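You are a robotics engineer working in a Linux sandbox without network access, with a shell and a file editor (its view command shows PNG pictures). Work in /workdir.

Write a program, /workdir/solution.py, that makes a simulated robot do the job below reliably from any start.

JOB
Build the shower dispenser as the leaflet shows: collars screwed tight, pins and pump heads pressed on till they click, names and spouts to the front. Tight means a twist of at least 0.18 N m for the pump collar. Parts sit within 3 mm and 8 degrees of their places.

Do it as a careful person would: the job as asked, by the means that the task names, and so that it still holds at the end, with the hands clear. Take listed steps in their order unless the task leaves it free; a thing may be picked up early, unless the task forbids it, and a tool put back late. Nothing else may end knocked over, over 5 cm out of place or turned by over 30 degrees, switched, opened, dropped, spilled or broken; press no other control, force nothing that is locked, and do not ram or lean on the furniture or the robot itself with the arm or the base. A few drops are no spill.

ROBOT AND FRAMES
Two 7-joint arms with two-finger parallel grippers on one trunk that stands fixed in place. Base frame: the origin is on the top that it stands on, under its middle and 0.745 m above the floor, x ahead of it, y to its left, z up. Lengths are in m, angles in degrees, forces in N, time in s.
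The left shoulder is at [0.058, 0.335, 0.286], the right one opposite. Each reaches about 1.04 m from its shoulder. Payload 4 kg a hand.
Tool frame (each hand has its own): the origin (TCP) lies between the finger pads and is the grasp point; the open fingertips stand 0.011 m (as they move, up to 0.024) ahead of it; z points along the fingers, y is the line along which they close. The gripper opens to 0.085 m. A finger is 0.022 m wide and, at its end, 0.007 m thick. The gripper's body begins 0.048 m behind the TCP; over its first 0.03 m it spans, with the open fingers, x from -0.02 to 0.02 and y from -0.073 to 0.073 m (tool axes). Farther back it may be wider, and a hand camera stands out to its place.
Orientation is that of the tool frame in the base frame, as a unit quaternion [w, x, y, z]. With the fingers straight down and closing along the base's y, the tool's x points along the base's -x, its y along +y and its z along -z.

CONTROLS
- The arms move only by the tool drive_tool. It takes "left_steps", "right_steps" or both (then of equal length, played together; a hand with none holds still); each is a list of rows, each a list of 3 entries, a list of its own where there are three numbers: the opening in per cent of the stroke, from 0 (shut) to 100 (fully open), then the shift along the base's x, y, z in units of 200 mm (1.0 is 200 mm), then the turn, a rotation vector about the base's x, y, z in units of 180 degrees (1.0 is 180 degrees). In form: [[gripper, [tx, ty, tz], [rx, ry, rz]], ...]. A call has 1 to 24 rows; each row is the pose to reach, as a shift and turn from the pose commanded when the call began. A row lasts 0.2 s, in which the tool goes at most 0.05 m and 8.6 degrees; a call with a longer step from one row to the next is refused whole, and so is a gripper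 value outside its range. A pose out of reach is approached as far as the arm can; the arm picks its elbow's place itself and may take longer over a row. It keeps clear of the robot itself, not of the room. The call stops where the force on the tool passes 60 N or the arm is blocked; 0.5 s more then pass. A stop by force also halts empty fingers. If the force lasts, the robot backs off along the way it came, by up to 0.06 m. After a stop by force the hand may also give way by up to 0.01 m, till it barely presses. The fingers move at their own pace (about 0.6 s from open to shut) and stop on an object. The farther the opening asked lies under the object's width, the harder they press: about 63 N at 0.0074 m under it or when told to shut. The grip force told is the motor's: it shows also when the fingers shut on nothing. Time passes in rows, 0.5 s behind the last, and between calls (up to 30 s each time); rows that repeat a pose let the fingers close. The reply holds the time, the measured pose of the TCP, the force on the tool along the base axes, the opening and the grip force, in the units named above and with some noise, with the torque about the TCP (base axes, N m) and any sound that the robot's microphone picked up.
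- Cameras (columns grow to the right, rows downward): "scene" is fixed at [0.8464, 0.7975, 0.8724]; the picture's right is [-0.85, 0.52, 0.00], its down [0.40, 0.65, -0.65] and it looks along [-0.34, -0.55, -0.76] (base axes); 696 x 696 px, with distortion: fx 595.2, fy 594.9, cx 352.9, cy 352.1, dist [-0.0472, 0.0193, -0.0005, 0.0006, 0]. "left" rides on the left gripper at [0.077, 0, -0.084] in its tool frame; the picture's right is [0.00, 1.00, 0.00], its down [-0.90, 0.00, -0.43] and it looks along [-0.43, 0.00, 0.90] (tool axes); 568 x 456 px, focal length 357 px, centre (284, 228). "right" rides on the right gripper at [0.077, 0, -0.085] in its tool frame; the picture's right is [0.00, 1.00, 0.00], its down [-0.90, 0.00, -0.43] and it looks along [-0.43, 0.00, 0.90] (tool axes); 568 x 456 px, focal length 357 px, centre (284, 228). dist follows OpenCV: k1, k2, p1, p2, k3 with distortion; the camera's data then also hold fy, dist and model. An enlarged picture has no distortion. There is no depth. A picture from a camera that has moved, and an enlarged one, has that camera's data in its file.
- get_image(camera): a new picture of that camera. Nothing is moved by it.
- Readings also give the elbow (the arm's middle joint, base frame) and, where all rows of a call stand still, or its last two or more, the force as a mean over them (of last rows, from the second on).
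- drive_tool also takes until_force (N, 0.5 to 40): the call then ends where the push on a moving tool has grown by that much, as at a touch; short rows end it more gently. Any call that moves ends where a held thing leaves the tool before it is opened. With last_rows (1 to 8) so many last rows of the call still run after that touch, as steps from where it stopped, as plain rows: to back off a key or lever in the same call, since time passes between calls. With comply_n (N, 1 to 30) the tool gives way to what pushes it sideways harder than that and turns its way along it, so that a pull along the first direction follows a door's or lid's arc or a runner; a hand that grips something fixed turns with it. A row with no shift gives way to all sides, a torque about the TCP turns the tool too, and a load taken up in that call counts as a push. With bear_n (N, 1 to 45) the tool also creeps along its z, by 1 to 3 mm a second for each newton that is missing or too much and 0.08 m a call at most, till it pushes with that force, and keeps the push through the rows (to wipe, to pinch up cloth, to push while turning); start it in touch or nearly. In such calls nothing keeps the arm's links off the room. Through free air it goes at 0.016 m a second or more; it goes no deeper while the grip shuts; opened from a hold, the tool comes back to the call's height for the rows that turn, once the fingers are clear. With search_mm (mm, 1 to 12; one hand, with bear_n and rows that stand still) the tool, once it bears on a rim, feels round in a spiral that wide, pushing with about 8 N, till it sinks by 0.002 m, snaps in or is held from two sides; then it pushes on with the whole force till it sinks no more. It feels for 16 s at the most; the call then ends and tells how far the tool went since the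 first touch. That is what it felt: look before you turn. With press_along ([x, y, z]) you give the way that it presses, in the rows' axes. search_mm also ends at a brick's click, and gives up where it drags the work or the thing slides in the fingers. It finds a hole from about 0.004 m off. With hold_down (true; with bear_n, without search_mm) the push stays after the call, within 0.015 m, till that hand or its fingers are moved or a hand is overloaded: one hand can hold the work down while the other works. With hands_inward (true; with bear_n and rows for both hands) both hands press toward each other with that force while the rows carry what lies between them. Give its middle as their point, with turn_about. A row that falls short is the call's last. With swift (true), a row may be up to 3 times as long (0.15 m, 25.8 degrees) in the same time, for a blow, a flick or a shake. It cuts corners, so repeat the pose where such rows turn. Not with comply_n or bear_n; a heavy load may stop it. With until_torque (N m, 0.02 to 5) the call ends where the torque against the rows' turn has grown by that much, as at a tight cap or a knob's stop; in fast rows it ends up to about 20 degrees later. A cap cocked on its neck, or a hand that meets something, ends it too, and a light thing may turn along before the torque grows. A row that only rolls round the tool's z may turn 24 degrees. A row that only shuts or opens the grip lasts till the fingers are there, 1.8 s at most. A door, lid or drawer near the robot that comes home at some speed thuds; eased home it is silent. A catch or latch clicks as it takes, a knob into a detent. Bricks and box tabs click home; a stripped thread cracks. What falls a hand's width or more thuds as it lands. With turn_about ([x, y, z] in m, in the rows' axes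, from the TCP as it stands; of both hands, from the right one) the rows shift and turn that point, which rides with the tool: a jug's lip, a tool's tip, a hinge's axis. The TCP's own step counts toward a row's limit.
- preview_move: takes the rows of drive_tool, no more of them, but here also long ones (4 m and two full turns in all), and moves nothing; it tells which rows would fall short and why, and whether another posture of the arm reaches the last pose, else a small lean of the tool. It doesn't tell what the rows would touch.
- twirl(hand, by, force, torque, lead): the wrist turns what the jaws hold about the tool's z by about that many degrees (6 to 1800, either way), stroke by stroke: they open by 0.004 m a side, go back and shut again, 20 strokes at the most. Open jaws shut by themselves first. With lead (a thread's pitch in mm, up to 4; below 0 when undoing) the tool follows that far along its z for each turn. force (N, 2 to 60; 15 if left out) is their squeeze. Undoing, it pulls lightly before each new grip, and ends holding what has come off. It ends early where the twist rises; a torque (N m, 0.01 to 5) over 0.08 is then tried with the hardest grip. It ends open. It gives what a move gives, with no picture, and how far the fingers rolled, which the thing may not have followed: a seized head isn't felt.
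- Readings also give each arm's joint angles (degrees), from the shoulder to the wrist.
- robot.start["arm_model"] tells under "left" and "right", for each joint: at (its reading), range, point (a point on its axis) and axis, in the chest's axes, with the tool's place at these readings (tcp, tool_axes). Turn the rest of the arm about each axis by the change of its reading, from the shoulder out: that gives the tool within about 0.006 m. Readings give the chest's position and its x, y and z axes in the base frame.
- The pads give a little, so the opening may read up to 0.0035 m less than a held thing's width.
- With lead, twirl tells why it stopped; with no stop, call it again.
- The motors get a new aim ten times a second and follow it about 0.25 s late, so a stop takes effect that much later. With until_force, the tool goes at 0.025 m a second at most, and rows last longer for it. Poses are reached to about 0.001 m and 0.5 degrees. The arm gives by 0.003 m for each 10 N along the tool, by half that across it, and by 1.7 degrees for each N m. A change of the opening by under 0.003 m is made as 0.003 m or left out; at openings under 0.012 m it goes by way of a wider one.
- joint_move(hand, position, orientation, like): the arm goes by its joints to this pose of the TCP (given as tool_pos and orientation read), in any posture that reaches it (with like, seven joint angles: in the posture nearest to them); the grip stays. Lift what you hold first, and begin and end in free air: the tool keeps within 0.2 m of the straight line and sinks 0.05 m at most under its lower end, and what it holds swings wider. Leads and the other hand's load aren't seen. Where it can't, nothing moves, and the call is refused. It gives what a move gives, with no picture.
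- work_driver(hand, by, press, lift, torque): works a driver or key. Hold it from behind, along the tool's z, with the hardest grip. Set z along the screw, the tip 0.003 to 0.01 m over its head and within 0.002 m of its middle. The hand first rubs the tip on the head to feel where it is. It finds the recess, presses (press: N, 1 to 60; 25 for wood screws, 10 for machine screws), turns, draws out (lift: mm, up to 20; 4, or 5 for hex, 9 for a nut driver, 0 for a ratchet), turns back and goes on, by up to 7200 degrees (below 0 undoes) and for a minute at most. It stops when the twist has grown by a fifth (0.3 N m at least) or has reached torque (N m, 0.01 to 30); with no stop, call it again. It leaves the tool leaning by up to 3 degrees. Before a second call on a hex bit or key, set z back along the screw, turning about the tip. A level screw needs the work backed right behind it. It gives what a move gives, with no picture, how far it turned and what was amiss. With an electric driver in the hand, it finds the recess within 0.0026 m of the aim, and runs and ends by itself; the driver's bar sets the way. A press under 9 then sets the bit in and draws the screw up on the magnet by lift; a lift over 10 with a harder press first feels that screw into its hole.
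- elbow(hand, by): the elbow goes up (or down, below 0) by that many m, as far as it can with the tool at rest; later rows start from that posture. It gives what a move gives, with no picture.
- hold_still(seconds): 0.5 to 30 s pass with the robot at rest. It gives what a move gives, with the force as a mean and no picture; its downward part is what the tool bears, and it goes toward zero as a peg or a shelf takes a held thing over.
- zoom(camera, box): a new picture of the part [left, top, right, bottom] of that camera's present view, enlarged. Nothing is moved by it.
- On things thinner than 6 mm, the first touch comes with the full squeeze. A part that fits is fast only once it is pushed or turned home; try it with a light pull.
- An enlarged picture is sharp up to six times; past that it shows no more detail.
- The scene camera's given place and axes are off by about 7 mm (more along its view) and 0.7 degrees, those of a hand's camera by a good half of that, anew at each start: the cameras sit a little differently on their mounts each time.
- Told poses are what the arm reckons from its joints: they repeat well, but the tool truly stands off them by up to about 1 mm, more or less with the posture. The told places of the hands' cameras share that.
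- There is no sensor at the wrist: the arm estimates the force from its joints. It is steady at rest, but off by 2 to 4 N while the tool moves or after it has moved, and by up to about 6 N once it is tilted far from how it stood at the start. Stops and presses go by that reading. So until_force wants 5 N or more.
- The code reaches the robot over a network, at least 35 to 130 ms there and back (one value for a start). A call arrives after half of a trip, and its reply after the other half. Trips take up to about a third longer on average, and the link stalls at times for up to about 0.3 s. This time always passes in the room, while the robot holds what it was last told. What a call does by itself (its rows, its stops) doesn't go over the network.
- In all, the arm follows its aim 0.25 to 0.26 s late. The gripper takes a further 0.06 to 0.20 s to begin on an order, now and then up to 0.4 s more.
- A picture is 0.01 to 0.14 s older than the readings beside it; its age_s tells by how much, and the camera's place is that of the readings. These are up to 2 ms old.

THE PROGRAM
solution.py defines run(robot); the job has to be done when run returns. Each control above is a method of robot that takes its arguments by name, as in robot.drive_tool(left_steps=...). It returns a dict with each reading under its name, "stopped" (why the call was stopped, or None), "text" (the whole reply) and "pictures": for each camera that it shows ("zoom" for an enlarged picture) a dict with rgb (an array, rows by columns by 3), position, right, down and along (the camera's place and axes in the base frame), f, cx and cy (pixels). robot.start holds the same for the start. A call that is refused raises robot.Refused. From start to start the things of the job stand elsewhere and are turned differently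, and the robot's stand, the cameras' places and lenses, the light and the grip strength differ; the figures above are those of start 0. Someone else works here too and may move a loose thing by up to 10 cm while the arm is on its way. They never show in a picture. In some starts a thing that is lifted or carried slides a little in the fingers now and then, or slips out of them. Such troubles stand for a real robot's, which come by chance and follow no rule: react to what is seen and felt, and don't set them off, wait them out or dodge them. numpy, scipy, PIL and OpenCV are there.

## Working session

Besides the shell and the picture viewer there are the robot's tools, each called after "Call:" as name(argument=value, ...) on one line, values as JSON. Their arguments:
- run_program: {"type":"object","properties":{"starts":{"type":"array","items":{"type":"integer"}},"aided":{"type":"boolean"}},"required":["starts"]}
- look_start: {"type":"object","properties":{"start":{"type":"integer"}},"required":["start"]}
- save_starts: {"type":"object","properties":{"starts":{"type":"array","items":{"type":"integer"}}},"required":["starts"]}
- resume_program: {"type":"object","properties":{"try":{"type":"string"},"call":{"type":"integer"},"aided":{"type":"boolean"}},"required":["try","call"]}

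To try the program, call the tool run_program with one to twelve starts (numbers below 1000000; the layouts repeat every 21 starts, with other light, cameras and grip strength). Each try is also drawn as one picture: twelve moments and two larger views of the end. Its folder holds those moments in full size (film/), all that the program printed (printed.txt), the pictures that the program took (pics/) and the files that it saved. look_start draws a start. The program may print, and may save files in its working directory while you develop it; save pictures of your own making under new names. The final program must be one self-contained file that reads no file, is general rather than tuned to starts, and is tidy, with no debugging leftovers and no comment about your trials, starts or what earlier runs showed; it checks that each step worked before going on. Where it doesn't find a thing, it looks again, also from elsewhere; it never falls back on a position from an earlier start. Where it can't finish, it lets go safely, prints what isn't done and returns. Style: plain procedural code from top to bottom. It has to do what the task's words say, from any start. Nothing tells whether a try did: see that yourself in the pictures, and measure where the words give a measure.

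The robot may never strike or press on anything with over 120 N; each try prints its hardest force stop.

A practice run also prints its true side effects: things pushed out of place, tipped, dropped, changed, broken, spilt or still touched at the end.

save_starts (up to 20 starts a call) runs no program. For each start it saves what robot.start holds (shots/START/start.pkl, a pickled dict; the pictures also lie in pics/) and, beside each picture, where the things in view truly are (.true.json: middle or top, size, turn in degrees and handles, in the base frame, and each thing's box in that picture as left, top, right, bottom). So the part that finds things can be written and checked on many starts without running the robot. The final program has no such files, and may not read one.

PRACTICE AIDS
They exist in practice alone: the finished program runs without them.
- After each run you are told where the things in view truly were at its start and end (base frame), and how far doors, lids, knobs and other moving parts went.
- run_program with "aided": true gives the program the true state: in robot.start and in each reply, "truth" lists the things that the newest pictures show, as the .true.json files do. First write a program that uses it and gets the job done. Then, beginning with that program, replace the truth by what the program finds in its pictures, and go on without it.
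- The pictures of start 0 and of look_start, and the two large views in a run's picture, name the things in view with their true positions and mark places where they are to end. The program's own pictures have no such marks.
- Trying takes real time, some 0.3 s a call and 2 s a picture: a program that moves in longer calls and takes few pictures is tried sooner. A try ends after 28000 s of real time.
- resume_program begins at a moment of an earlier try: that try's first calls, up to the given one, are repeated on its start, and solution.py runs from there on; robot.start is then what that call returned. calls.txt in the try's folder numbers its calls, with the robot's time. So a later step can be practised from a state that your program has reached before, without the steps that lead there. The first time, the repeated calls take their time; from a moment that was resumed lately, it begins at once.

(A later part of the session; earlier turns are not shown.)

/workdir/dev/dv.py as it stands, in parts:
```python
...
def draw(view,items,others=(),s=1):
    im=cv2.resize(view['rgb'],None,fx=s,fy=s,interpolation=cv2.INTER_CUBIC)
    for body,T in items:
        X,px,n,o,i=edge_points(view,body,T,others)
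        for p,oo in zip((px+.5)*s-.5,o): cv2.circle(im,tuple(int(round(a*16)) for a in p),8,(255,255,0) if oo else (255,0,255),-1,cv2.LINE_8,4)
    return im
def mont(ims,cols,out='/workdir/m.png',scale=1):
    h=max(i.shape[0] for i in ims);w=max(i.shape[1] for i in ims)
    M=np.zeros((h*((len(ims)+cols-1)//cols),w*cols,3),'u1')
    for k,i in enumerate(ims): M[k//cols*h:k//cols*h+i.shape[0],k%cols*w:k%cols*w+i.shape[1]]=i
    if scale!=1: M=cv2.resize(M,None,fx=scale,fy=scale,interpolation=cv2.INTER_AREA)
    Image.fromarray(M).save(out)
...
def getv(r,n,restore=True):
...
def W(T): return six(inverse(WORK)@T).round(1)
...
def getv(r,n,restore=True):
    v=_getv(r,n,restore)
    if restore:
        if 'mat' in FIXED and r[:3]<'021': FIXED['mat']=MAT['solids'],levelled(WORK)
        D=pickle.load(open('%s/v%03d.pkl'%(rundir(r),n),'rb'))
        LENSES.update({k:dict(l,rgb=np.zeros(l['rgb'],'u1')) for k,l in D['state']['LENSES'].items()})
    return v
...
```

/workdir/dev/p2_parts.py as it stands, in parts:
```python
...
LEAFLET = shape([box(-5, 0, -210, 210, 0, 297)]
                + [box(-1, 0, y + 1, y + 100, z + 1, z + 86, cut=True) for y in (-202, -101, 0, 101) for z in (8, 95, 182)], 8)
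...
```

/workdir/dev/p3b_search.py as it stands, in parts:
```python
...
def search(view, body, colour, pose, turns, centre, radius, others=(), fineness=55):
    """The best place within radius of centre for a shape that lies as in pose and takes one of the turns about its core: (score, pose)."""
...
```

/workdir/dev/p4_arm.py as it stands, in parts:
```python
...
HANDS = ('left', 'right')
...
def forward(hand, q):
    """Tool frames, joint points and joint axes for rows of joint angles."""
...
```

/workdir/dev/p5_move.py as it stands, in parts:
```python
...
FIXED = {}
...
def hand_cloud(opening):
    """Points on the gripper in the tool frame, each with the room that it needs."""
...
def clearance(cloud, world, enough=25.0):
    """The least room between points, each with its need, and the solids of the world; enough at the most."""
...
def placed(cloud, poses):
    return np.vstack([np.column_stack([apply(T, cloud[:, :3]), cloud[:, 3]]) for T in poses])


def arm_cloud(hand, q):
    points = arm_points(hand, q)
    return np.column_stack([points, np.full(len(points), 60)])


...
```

```bash
cd /workdir && cat > dev/jm.py <<'E'
exec(open('/workdir/dev/dv.py').read())
import re,ast
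rows=[]
for d in sorted(glob.glob('/workdir/runs/02[0-2]_*')):
    r=d.split('/')[-1]
    try: getv(r,12)
    except Exception as e: print(r,e);continue
    txt=open(d+'/texts.txt').read()
    blocks=re.split(r'\n(?=\d+ [a-z_]+ \{)',txt)
    prev=None
    for b in blocks:
        m=re.match(r'(\d+) (\w+) (\{.*?\}) time_s: ([\d.]+)',b,re.S)
        if not m: continue
        q={h:np.array(ast.literal_eval(re.search(h+r'_joint angles: (\[.*?\])',b)[1])) for h in HANDS}
        t=float(m[4])
        if m[2]=='joint_move' and prev:
            a=eval(m[3]);h=a['hand'];q0=prev[0][h];q1=np.array(a['like'])
            path=q0+np.linspace(0,1,40)[:,None]*(q1-q0);p=forward(h,path)[0][:,:3,3]
            u=p[-1]-p[0];s=np.clip((p-p[0])@u/max(u@u,1e-9),0,1);dev=np.linalg.norm(p-p[0]-s[:,None]*u,axis=1).max()
            sink=min(p[0,2],p[-1,2])-p[:,2].min()
            rows.append((r,int(m[1]),h,dev,sink,np.abs(q1-q0).max(),t-prev[1],np.abs(q[h]-q1).max(),int(m[1])-prev[2],'stopped (' in b))
        prev=(q,t,int(m[1]))
print(len(rows))
A=np.array([x[3:9] for x in rows])
for x in rows:
    if x[3]>170 or x[4]>35 or x[7]>5 or x[9]: print(x[0],x[1],x[2],'dev %.0f sink %.0f dq %.0f dt %.1f end %.1f'%x[3:8],x[8],x[9])
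pickle.dump(rows,open('/tmp/jm.pkl','wb'))
E
python dev/jm.py | tail -70
```

```text
022_start17 186 right dev 310 sink 0 dq 127 dt 7.2 end 4.5 1 False
022_start17 187 left dev 244 sink 0 dq 102 dt 5.4 end 0.7 1 False
022_start17 221 right dev 180 sink 0 dq 85 dt 5.1 end 0.6 1 False
022_start17 258 right dev 279 sink 0 dq 68 dt 4.2 end 5.3 1 False
022_start17 259 left dev 219 sink 0 dq 95 dt 5.6 end 1.1 1 False
022_start17 434 left dev 54 sink 51 dq 62 dt 3.9 end 0.7 1 False
022_start17 666 left dev 200 sink 0 dq 67 dt 4.0 end 5.0 2 False
022_start17 671 right dev 128 sink 0 dq 66 dt 4.0 end 5.0 2 False
022_start17 694 left dev 192 sink 0 dq 81 dt 4.6 end 2.2 2 False
022_start17 697 left dev 225 sink 0 dq 89 dt 5.3 end 5.4 2 False
022_start17 702 right dev 86 sink 0 dq 85 dt 5.1 end 8.7 1 False
022_start17 745 left dev 69 sink 0 dq 81 dt 4.9 end 7.1 1 False
022_start19 29 left dev 149 sink 0 dq 58 dt 4.2 end 5.1 2 False
022_start19 136 left dev 283 sink 0 dq 133 dt 5.0 end 52.4 1 True
022_start19 138 left dev 46 sink 5 dq 125 dt 3.9 end 69.3 1 True
022_start19 177 left dev 307 sink 0 dq 103 dt 11.4 end 0.9 4 False
022_start19 262 left dev 275 sink 0 dq 96 dt 5.9 end 3.8 1 False
022_start19 276 left dev 330 sink 0 dq 129 dt 7.5 end 1.9 1 False
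022_start19 288 left dev 38 sink 37 dq 58 dt 3.7 end 0.7 1 False
022_start19 301 left dev 353 sink 0 dq 93 dt 8.1 end 3.8 1 False
022_start19 308 left dev 355 sink 0 dq 97 dt 7.8 end 0.7 1 False
022_start19 326 left dev 77 sink 74 dq 55 dt 4.0 end 0.4 1 False
022_start4 56 left dev 282 sink 0 dq 130 dt 7.2 end 0.7 1 False
022_start4 235 left dev 208 sink 0 dq 99 dt 5.8 end 4.8 1 False
022_start4 240 left dev 235 sink 0 dq 96 dt 5.1 end 1.2 1 False
022_start4 258 left dev 114 sink 51 dq 91 dt 6.5 end 1.8 1 False
022_start4 292 left dev 277 sink 0 dq 83 dt 5.7 end 4.6 1 False
022_start4 297 left dev 275 sink 0 dq 107 dt 6.3 end 2.2 1 False
022_start4 315 left dev 93 sink 49 dq 95 dt 7.1 end 1.3 1 False
022_start4 474 left dev 102 sink 63 dq 93 dt 6.0 end 0.9 1 False
022_start4 571 left dev 104 sink 63 dq 93 dt 6.3 end 1.0 1 False
022_start5 13 right dev 144 sink 1 dq 141 dt 8.3 end 7.5 2 False
022_start5 60 left dev 282 sink 0 dq 131 dt 7.5 end 0.4 1 False
022_start5 77 left dev 211 sink 0 dq 92 dt 5.4 end 2.1 1 False
022_start5 95 left dev 191 sink 0 dq 104 dt 6.0 end 1.7 1 False
022_start5 162 left dev 249 sink 0 dq 76 dt 4.7 end 4.4 1 False
022_start5 174 left dev 249 sink 0 dq 82 dt 5.6 end 2.2 1 False
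022_start5 229 left dev 225 sink 0 dq 80 dt 4.7 end 4.3 1 False
022_start5 278 right dev 55 sink 53 dq 93 dt 7.1 end 2.0 1 False
022_start5 364 right dev 217 sink 0 dq 68 dt 3.7 end 3.7 1 False
022_start5 365 left dev 386 sink 1 dq 115 dt 7.1 end 1.0 1 False
022_start5 412 left dev 84 sink 56 dq 85 dt 6.2 end 0.9 1 False
022_start5 549 left dev 211 sink 0 dq 69 dt 5.2 end 2.1 2 False
022_start5 624 left dev 86 sink 63 dq 77 dt 5.7 end 0.4 1 False
022_start5 749 left dev 119 sink 0 dq 67 dt 3.6 end 5.5 1 False
022_start6 3 left dev 62 sink 9 dq 152 dt 8.5 end 9.0 1 False
022_start6 29 left dev 145 sink 0 dq 59 dt 4.4 end 6.7 2 False
022_start6 54 left dev 282 sink 0 dq 128 dt 7.5 end 1.3 1 False
022_start6 71 left dev 266 sink 0 dq 111 dt 6.3 end 3.3 1 False
022_start6 76 left dev 259 sink 0 dq 111 dt 6.4 end 1.7 1 False
022_start6 154 left dev 208 sink 0 dq 92 dt 5.5 end 3.3 1 False
022_start6 170 left dev 192 sink 0 dq 123 dt 7.0 end 3.9 1 False
022_start9 29 left dev 136 sink 0 dq 75 dt 4.7 end 5.3 2 False
022_start9 62 left dev 283 sink 0 dq 129 dt 7.1 end 0.4 1 False
022_start9 81 left dev 259 sink 0 dq 109 dt 6.3 end 5.4 1 False
022_start9 86 left dev 293 sink 0 dq 81 dt 4.6 end 1.6 1 False
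022_start9 182 left dev 234 sink 0 dq 79 dt 4.8 end 5.2 1 False
022_start9 216 left dev 184 sink 0 dq 61 dt 140.5 end 0.3 33 False
022_start9 241 left dev 95 sink 85 dq 82 dt 5.0 end 0.8 1 False
022_start9 252 left dev 276 sink 0 dq 100 dt 5.2 end 6.6 1 False
022_start9 271 right dev 103 sink 89 dq 68 dt 6.6 end 0.4 1 False
022_start9 289 right dev 216 sink 0 dq 68 dt 3.8 end 4.2 1 False
022_start9 290 left dev 357 sink 0 dq 132 dt 7.1 end 2.4 1 False
022_start9 337 left dev 199 sink 0 dq 90 dt 5.3 end 0.4 1 False
022_start9 344 left dev 197 sink 0 dq 88 dt 5.4 end 1.2 1 False
022_start9 498 left dev 98 sink 54 dq 91 dt 6.8 end 1.6 1 False
022_start9 667 left dev 49 sink 0 dq 44 dt 1.6 end 33.9 1 True
022_start9 695 left dev 39 sink 2 dq 95 dt 5.1 end 6.9 1 True
022_start9 696 left dev 245 sink 0 dq 68 dt 4.7 end 3.2 1 False
022_start9 704 left dev 271 sink 0 dq 70 dt 5.0 end 1.3 1 False
```

```bash
cd /workdir && cat > /tmp/a.py <<'E'
exec(open('/workdir/dev/dv.py').read())
v=getv('022_start19',104)
print(W(FIXED['leaflet'][1]),W(FIXED['mat'][1]))
a=np.array([-69.5, 3.8, 1.0, 80.1, -0.3, 96.2, 0.7]);b=np.array([63.74535401665152, 33.23782978385857, 0.002377215821634258, 84.89648271594979, -0.04848338048182597, 61.8656532539645, -108.66081146558362])
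cloud=hand_cloud(19)[::3]
for s in np.linspace(0,1,21):
    q=a+s*(b-a);T=forward('left',q)[0][0]
    print('%.2f'%s,q.round(),W(T),T[:3,3].round(),'%.0f'%clearance(placed(cloud,[T]),[FIXED['leaflet']],200),'%.0f'%clearance(arm_cloud('left',q),[FIXED['leaflet']],200))
q=np.array([15.8, 35.4, -4.4, 87.9, 3.2, 78.9, -56.3]);T=forward('left',q)[0][0];print(W(T),clearance(placed(cloud,[T]),[FIXED['leaflet']],200),clearance(arm_cloud('left',q),[FIXED['leaflet']],200))
v=getv('022_start19',102);v2=getv('022_start19',105,False);v3=getv('022_start19',107,False)
mont([draw(v,[(LEAFLET,FIXED['leaflet'][1])]),v2['rgb'],v3['rgb']],3)
E
python /tmp/a.py; sed -n 286,330p runs/022_start19/log.txt | grep -v MOVED | cut -c1-200
```

```text
[-122.8   48.2  -12.    -0.   -30.     6.9] [ 8.2  0.6  0.  -0.  -0.  -0. ]
0.00 [-70.   4.   1.  80.  -0.  96.   1.] [-570.4  224.6  417.5  179.8    0.1  114.8] [177. 650. 430.] 200 181
0.05 [-63.   5.   1.  80.  -0.  94.  -5.] [-537.2  250.3  407.3  179.8    0.1  113.5] [218. 644. 419.] 200 181
0.10 [-56.   7.   1.  81.  -0.  93. -10.] [-499.8  272.1  396.8  179.8    0.1  112.3] [260. 633. 409.] 200 180
0.15 [-50.   8.   1.  81.  -0.  91. -16.] [-458.8  289.1  386.   179.9    0.1  111.1] [301. 616. 398.] 181 178
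0.20 [-43.  10.   1.  81.  -0.  89. -21.] [-414.7  301.   375.   179.9    0.1  109.8] [341. 593. 387.] 149 175
0.25 [-36.  11.   1.  81.  -0.  88. -27.] [-368.5  307.3  363.6  179.9    0.1  108.6] [378. 565. 376.] 119 172
0.30 [-30.  13.   1.  82.  -0.  86. -32.] [-320.7  307.5  352.   180.     0.1  107.3] [412. 532. 364.] 97 169
0.35 [-23.  14.   1.  82.  -0.  84. -38.] [-272.2  301.5  340.1  180.     0.1  106.1] [442. 493. 352.] 83 164
0.40 [-16.  16.   1.  82.  -0.  82. -43.] [-223.8  289.1  328.1 -180.     0.1  104.9] [467. 450. 340.] 86 160
0.45 [-10.  17.   1.  82.  -0.  81. -49.] [-176.6  270.3  315.7 -180.     0.   103.6] [487. 403. 328.] 110 155
0.50 [ -3.  19.   1.  82.  -0.  79. -54.] [-131.2  245.1  303.2 -180.     0.   102.4] [502. 353. 315.] 131 150
0.55 [  4.  20.   0.  83.  -0.  77. -59.] [ -88.7  213.9  290.4 -180.     0.   101.1] [510. 301. 302.] 155 145
0.60 [ 10.  21.   0.  83.  -0.  76. -65.] [ -49.8  177.   277.5 -180.     0.    99.9] [511. 248. 289.] 179 141
0.65 [ 17.  23.   0.  83.  -0.  74. -70.] [ -15.3  134.8  264.3 -180.     0.    98.6] [505. 193. 276.] 198 136
0.70 [ 24.  24.   0.  83.  -0.  72. -76.] [  14.1   87.9  251.  -180.    -0.    97.4] [493. 140. 263.] 200 132
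0.75 [ 30.  26.   0.  84.  -0.  70. -81.] [  37.7   37.1  237.5 -180.    -0.    96.2] [474.  87. 250.] 200 128
0.80 [ 37.  27.   0.  84.  -0.  69. -87.] [  54.9  -17.   223.9 -180.     0.    94.9] [448.  36. 236.] 200 124
0.85 [ 44.  29.   0.  84.  -0.  67. -92.] [  65.4  -73.6  210.1 -180.     0.    93.7] [415. -11. 222.] 200 120
0.90 [ 50.  30.   0.  84.  -0.  65. -98.] [  68.9 -131.6  196.2 -180.     0.    92.4] [377. -54. 208.] 200 118
0.95 [  57.   32.    0.   85.   -0.   64. -103.] [  65.  -190.2  182.1 -180.     0.    91.2] [332. -93. 194.] 195 115
1.00 [  64.   33.    0.   85.   -0.   62. -109.] [  53.8 -248.4  168.  -180.     0.    89.9] [ 283. -126.  180.] 190 113
[ -80.2   94.   158.5 -161.3   11.9   82.2] 95.76616963692919 109.97016243356302
 136  220.7  travel left W[  53.8 -248.4  101.8 -180.     0.    89.9] -> False cpu0.0
 136  220.7  plan drip trough ('left', '3.5', 19.0, 'W[  53.8 -272.4   31.8  180.    -0.   -90.1]', 'W[ 80.9 -12.   37.9 180.    0.  -90. ]', '0.0', False) cpu0.1
 138  225.6   ## joint_move {'stopped': 'stopped (left hand): the arm was blocked (hand on something outside); the commanded pose is now the measured o', 'stopped (left hand)': 'the arm was blocked (h
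 138  225.6  travel left W[  53.8 -272.4  101.8  180.    -0.   -90.1] -> False cpu0.1
 138  225.6  plan drip trough ('right', '6.0', 19.0, 'W[  53.8 -248.4   31.8 -180.     0.    89.9]', 'W[ 80.9  12.   37.9 180.    0.   90. ]', '0.0', False) cpu1.3
 140  232.2  travel left W[-570.5  224.4  418.   180.     0.   115. ] -> True cpu0.0
 142  237.4  travel right W[  53.8 -248.4  101.8 -180.     0.    89.9] -> True cpu0.0
 144  238.5   snap right #105 f381
 144  238.5   TRUTH unknown refill bottle [  22. -251.   52.] -43.0 0 off 63
 144  238.5   TRUTH unknown name plate [ 205. -390.   15.] 32.0 0 off 61
 144  238.5   TRUTH unknown dosing pump [118. 156.  66.] 33.0 0 off 155
 144  238.5   TRUTH unknown refill bottle [ -27. -348.   52.] 121.0 0 off 39
 144  238.5   TRUTH unknown name plate [ 242. -231.   15.] 32.0 0 off 77
 144  238.5   TRUTH unknown dosing pump [137. 235.  66.] 32.0 0 off 173
 144  238.5   TRUTH unknown refill bottle [  42. -186.   52.] 32.0 0 off 78
 144  238.5   TRUTH unknown name plate [ 224. -310.   15.] 32.0 0 off 61
 144  238.5   TRUTH unknown dosing pump [155. 316.  66.] 32.0 0 off 192
 144  238.5   TRUTH unknown locking bar [263. -55.  13.] 33.0 0 off 121
 144  238.5   TRUTH unknown drip trough [  89. -283.    8.] 32.0 0 off 61
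 144  238.5   TRUTH unknown drip grid [ 162. -300.   11.] 32.0 0 off 67
 144  238.5   TRUTH unknown pump collar [181. 142.  10.] 32.0 0 off 154
 144  238.5   TRUTH unknown pump head [257. 125.   9.] 33.0 0 off 157
 144  238.5   TRUTH unknown pump collar [186. 227.  10.] 45.0 0 off 164
 144  238.5   TRUTH unknown pump head [275. 206.   9.] 33.0 0 off 170
 144  238.5   inspected 0.28883115473589693 way0 W[  33.3 -266.2    0.     0.1   -0.  -175.7]
 147  240.8   snap right #106 f391
 148  242.0   recognise drip trough right [ 260.26 -120.33   19.94] 12 -> (0.00,None,None) cpu0.2
 148  242.0   recognise drip trough right [ 260.26 -120.33   19.94] 12 -> (0.00,None,None) cpu0.2
```

View /workdir/m.png

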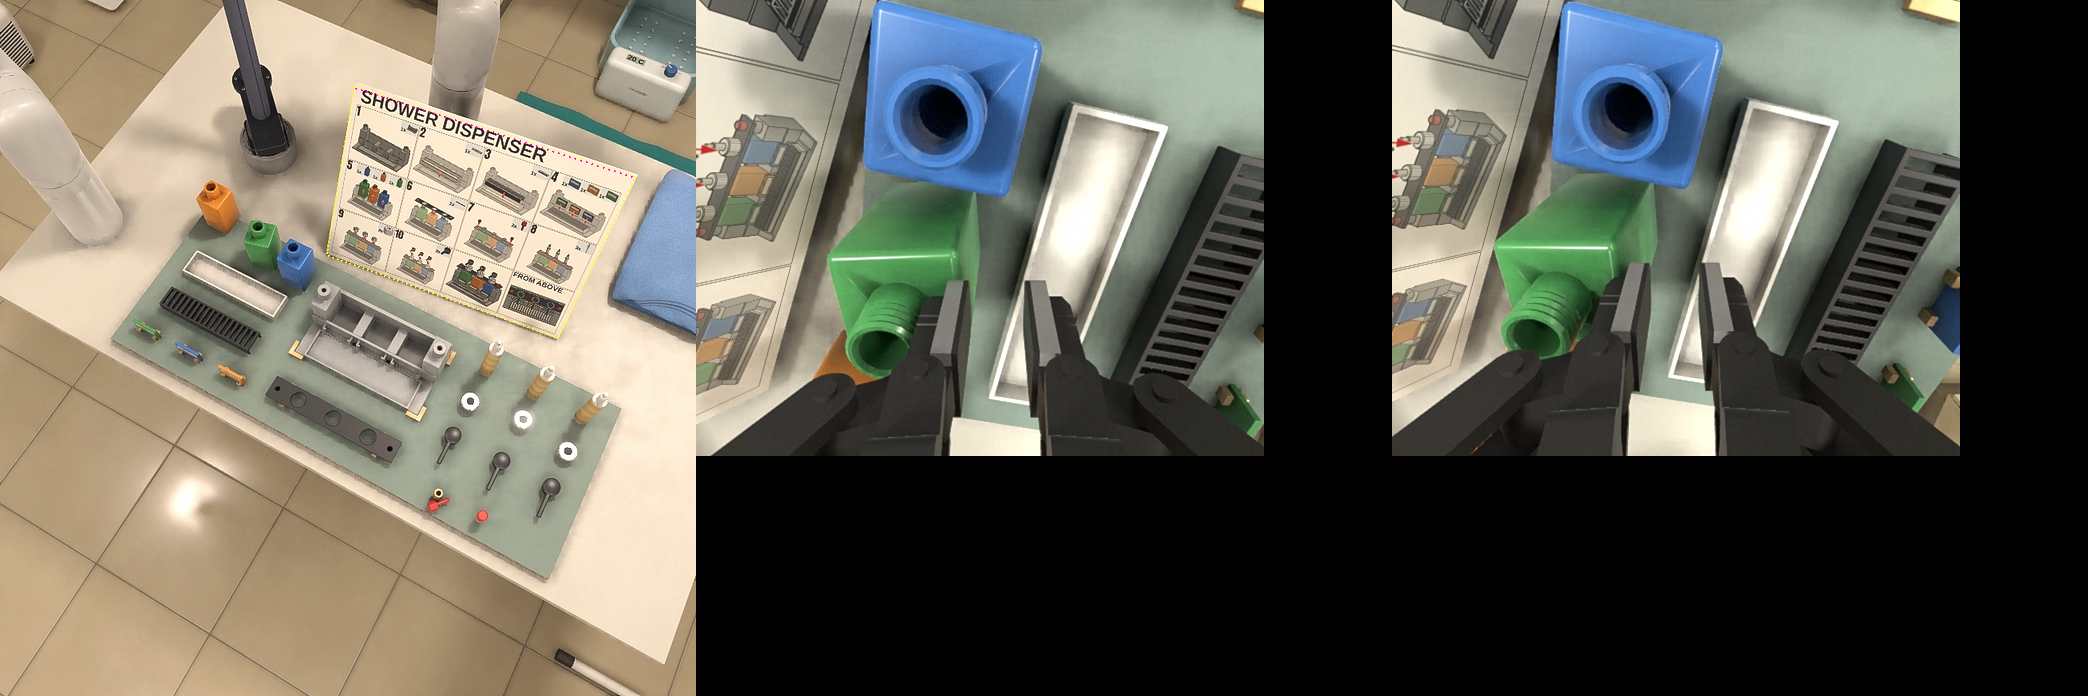

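```bash
cd /workdir && grep -n "collar" runs/022_start19/log.txt | sed -n 1,40p | cut -c1-200; cat dev/lg.sh dev/fl.sh dev/odd.sh; cat dev/x3.py
```

```text
57:  44   46.1     recognise collar of the green bottle scene [616.18 260.57  24.  ] 18.25 -> (0.96,way0,W[ 17.4 259.9   0.    0.    0.   44.8]) cpu0.4
58:  44   46.1    seek collar of the green bottle scene arr(28, 3) -> True cpu1.8
60:  45   46.1     recognise collar of the orange bottle scene [565.3  190.45  24.  ] 18.25 -> (0.93,way0,W[ 30.4 175.6   0.   -0.   -0.   45.3]) cpu0.3
61:  45   46.1    seek collar of the orange bottle scene arr(28, 3) -> True cpu1.5
63:  46   46.1     recognise collar of the blue bottle scene [557.05 103.82  24.  ] 18.25 -> (0.00,None,None) cpu0.3
65:  47   46.1     recognise collar of the blue bottle scene [701.43  87.32  12.  ] 18.25 -> (0.56,way2,W[ 185.9  189.1   14.5  179.9   88.8 -111.4]) cpu0.5
67:  48   46.1     recognise collar of the blue bottle scene [464.93  81.82  24.  ] 18.25 -> (0.00,None,None) cpu0.3
69:  49   46.1     recognise collar of the blue bottle scene [695.93  92.82  20.  ] 18.25 -> (0.57,way2,W[ 185.8  189.4   14.5  179.1   89.7 -116.1]) cpu0.3
71:  50   46.1     recognise collar of the blue bottle scene [ 371.43 -124.43   20.  ] 18.25 -> (0.25,way2,W[ 105.2 -180.7   14.5  179.8   89.4  101.5]) cpu0.3
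73:  51   46.1     recognise collar of the blue bottle scene [ 348.05 -304.55   14.5 ] 18.25 -> (0.40,way2,W[ 238.6 -354.2    2.5  180.    89.6    4. ]) cpu0.4
75:  52   46.1     recognise collar of the blue bottle scene [829.3  173.95  14.5 ] 18.25 -> (0.44,way2,W[239.  348.2   2.5 179.9  89.2  -2.3]) cpu0.4
77:  53   46.1     recognise collar of the blue bottle scene [624.43 -30.93  14.5 ] 18.25 -> (0.45,way2,W[ 238.9   39.     2.5 -179.9   88.9    0.3]) cpu0.4
79:  54   46.1     recognise collar of the blue bottle scene [734.43  79.07  14.5 ] 18.25 -> (0.42,way2,W[ 239.2  211.2    2.5 -128.8   90.    51.2]) cpu0.4
80:  54   46.1    seek collar of the blue bottle scene arr(28, 3) -> False cpu10.8
97:  60   46.1     recognise collar of the blue bottle scene [459.43 492.95   8.  ] 18.25 -> (0.48,way2,W[-275.4  315.3    2.5    0.9   89.6  -85.1]) cpu0.3
99:  61   46.1     recognise collar of the blue bottle scene [805.93 142.32  14.5 ] 18.25 -> (0.44,way2,W[238.9 319.1   2.5 179.9  89.2  -2.3]) cpu0.3
101:  62   46.1     recognise collar of the blue bottle scene [585.93 -77.68  14.5 ] 18.25 -> (0.44,way2,W[ 238.9    9.1    2.5 -180.    89.2    2. ]) cpu0.4
103:  63   46.1     recognise collar of the blue bottle scene [695.93  32.32  14.5 ] 18.25 -> (0.44,way2,W[238.9 174.3   2.5 179.9  89.   -0.5]) cpu0.4
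105:  64   46.1     recognise collar of the blue bottle scene [ 475.93 -187.68   14.5 ] 18.25 -> (0.41,way2,W[ 238.7 -149.     2.5 -180.    89.     2.2]) cpu0.4
107:  65   46.1     recognise collar of the blue bottle scene [979.18 319.7   14.5 ] 18.25 -> (0.43,way2,W[218.8 560.8   2.5   0.1  88.8  -0. ]) cpu0.2
108:  65   46.1    seek collar of the blue bottle scene arr(47, 3) -> False cpu14.2
112:  67   46.1     recognise collar of the blue bottle scene [557.05 103.82  24.  ] 18.25 -> (0.00,None,None) cpu0.3
114:  68   46.1     recognise collar of the blue bottle scene [704.18  87.32  12.  ] 18.25 -> (0.40,way2,W[ 186.5  189.9   14.5  179.5   89.7 -108.9]) cpu0.4
116:  69   46.1     recognise collar of the blue bottle scene [464.93  81.82  24.  ] 18.25 -> (0.00,None,None) cpu0.3
118:  70   46.1     recognise collar of the blue bottle scene [695.93  92.82  20.  ] 18.25 -> (0.44,way2,W[ 185.6  189.2   14.5 -179.9   89.1 -111.6]) cpu0.3
120:  71   46.1     recognise collar of the blue bottle scene [ 365.93 -128.55   20.  ] 18.25 -> (0.26,way2,W[ 104.8 -172.1   14.5   -5.1   89.9  -93.6]) cpu0.3
122:  72   46.1     recognise collar of the blue bottle scene [ 348.05 -304.55   14.5 ] 18.25 -> (0.39,way2,W[ 238.7 -354.9    2.5 -179.9   89.3    2.4]) cpu0.5
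124:  73   46.1     recognise collar of the blue bottle scene [841.68 186.32  14.5 ] 18.25 -> (0.44,way2,W[239.  346.7   2.5 179.9  89.2  -2.2]) cpu0.5
126:  74   46.1     recognise collar of the blue bottle scene [623.05 -32.3   14.5 ] 18.25 -> (0.44,way2,W[ 238.9   35.3    2.5 -180.    88.9    0.3]) cpu0.4
128:  75   46.1     recognise collar of the blue bottle scene [763.3  107.95  14.5 ] 18.25 -> (0.43,way2,W[ 239.   284.4    2.5 -180.    88.9    0.4]) cpu0.4
130:  76   46.1     recognise collar of the blue bottle scene [ 535.05 -120.3    14.5 ] 18.25 -> (0.43,way2,W[ 238.8  -56.     2.5 -180.    89.1    2.1]) cpu0.5
131:  76   46.1    seek collar of the blue bottle scene arr(28, 3) 0.72 False -> False cpu11.8
133:  77   46.1     recognise collar of the blue bottle scene [459.43 492.95   8.  ] 18.25 -> (0.47,way2,W[-275.4  315.3    2.5   10.2   89.9  -76.1]) cpu0.4
135:  78   46.1     recognise collar of the blue bottle scene [805.93 142.32  14.5 ] 18.25 -> (0.44,way2,W[238.9 319.1   2.5 179.9  89.1  -2.2]) cpu0.5
137:  79   46.1     recognise collar of the blue bottle scene [585.93 -77.68  14.5 ] 18.25 -> (0.44,way2,W[ 238.9    9.2    2.5 -180.    89.2    2.1]) cpu0.5
139:  80   46.1     recognise collar of the blue bottle scene [695.93  32.32  14.5 ] 18.25 -> (0.45,way2,W[238.9 175.2   2.5 179.8  89.   -0.3]) cpu0.5
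141:  81   46.1     recognise collar of the blue bottle scene [ 475.93 -187.68   14.5 ] 18.25 -> (0.43,way2,W[ 238.7 -146.1    2.5 -179.9   89.1    2.3]) cpu0.5
143:  82   46.1     recognise collar of the blue bottle scene [979.18 319.7   14.5 ] 18.25 -> (0.43,way2,W[218.8 560.8   2.5   0.1  88.8  -0. ]) cpu0.3
144:  82   46.1    seek collar of the blue bottle scene arr(47, 3) 0.72 False -> False cpu16.8
149:  86  148.9     recognise collar of the blue bottle left [552.93 106.57  24.  ] 18.25 -> (0.00,None,None) cpu0.4
#!/bin/bash
# lg.sh run 'from pattern' [lines] [extra exclude]
grep -v -E "snap (left|right|scene)|travel.*True|choose_goal.*True|inspect.*True|  base |look_in_hand.*True|put .*True|feel_round|  done ${4:+|$4}" /workdir/runs/$1/log.txt | sed -n "/$2/,\$p" | sed -E "s/stopped in row [0-9]+ \((left|right) hand\): //g; s/the force on the tool changed by as much as was asked[^']*', [^}]*/FORCE/; s/it sank and bears again[^']*'/SANK/; s/the held thing left the tool[^}]*/LEFT/; s/ of the / /g; s/ cpu0\.[0-9]//; s/  +/ /g; s/([0-9]\.[0-9][0-9])[0-9]+/\1/g" | cut -c1-150 | head -${3:-100}
#!/bin/bash
# fl.sh run 'header regex' lines : condensed log of one part from its first drop on
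dev/lg.sh $1 "===== $2" 5000 'recognise|look_from|short|seek.*False|survey|travel|heard|last look|stroke|inspect .*False|take .*True|find .*True|put .*False' | sed -E '/FAILED/q; 2,${/=====/q}' | sed -E "s/^ *[0-9]+ //; s/(pump|collar|head) (green|orange|blue) bottle/\1 \2/; s/drive_tool //; s/ cpu.*//; s/ yaw.*//; s/(-?[0-9][0-9]+)\.[0-9]?([] ,])/\1\2/g; s/, W\[[^]]*\], ([0-9.]+, )/ \1/; s/'//g" | head -${3:-20} | cut -c1-120
#!/bin/bash
# odd.sh run : only unusual lines
dev/lg.sh $1 '===== drip trough' 2000 "inspected (0.[89]|1.0)|take .*True|stroke|  plan .*False|FORCE|force on the tool changed|'snap'|push_home.*True|come_upright.*(left|right)|tighten|measured .* (0.[89]|1.0)|MOVED twirl|  press |recognise|seek|survey" | awk '{ if ($0 ~ /MOVED/) { n=split($0,a,/[][]/); split(a[2],p," "); split(a[4],q," "); d=sqrt((p[1]-q[1])^2+(p[2]-q[2])^2+(p[3]-q[3])^2); if (d<'${3:-12}') next } ; if ($0 ~ / short /) next; if ($0 ~ /=====/) {h=$0; next}; if (h) {print h; h=""}; print }' | cut -c1-140 | head -${2:-80}
# dev only: injected drops
import random as _rd
_DROP=dict(trough=.3,grid=.3,plate=.33,bottle=.3,bar=.35,pin=.4,pump=.33,collar=.33,head=.4)
_tried=set();_swing=swing;_glide=glide
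def _fate(phase):
    p=next((p for p in PARTS if p['grip'] is not None),None)
    if p is None or p['name'] in _tried: return None
    rd=_rd.Random(str(_N['seed'])+p['name'])
    if rd.random()>_DROP[p['kind']] or rd.choice(['swing']*5+['lift']*2+['down1']*2+['down2'])!=phase: return None
    _tried.add(p['name']);return p,rd.random(),phase
def _drop(hand,p,u,phase):
    o=ARMS[hand]['opening'];log('INJECT',p['name'],phase,'u%.2f'%u,_s(tool(hand)@p['grip']))
    set_opening(hand,width(hand)+3.5);set_opening(hand,o)
    return 'dropped'
def swing(hand,q,halvings=2):
    f=_fate('swing')
    if not f: return _swing(hand,q,halvings)
    j=joints(hand);_swing(hand,j+(.04+.9*f[1])*(q-j));return _drop(hand,*f)
def glide(hand,T,pace=35.0,**k):
    f=_fate({25:'lift',5:'down1',4:'down2'}.get(pace))
    if not f: return _glide(hand,T,pace,**k)
    _glide(hand,between(ARMS[hand]['aim'],T,f[1]),pace,**k);return _drop(hand,*f)
def due(part): return part is _N.get('due')
def _run(robot):
    _N['seed']=round(robot.start['pictures']['scene']['f']*1000)+_SALT
    if not get_ready(robot): print('not ready');return
    for part in list(PARTS):
        _N['due']=part
        if not part['done'] and (part['onto'] is None or part['onto']['done']) and (part['kind']!='head' or P('collar'+part['name'][4:])['done']):
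            try: part['done']=fit_part(part)
            except Exception: log(_tb.format_exc());print('CRASH',part['name']);break
    print('Not done:',[p['name'] for p in PARTS if not p['done']])
_SALT=1
```

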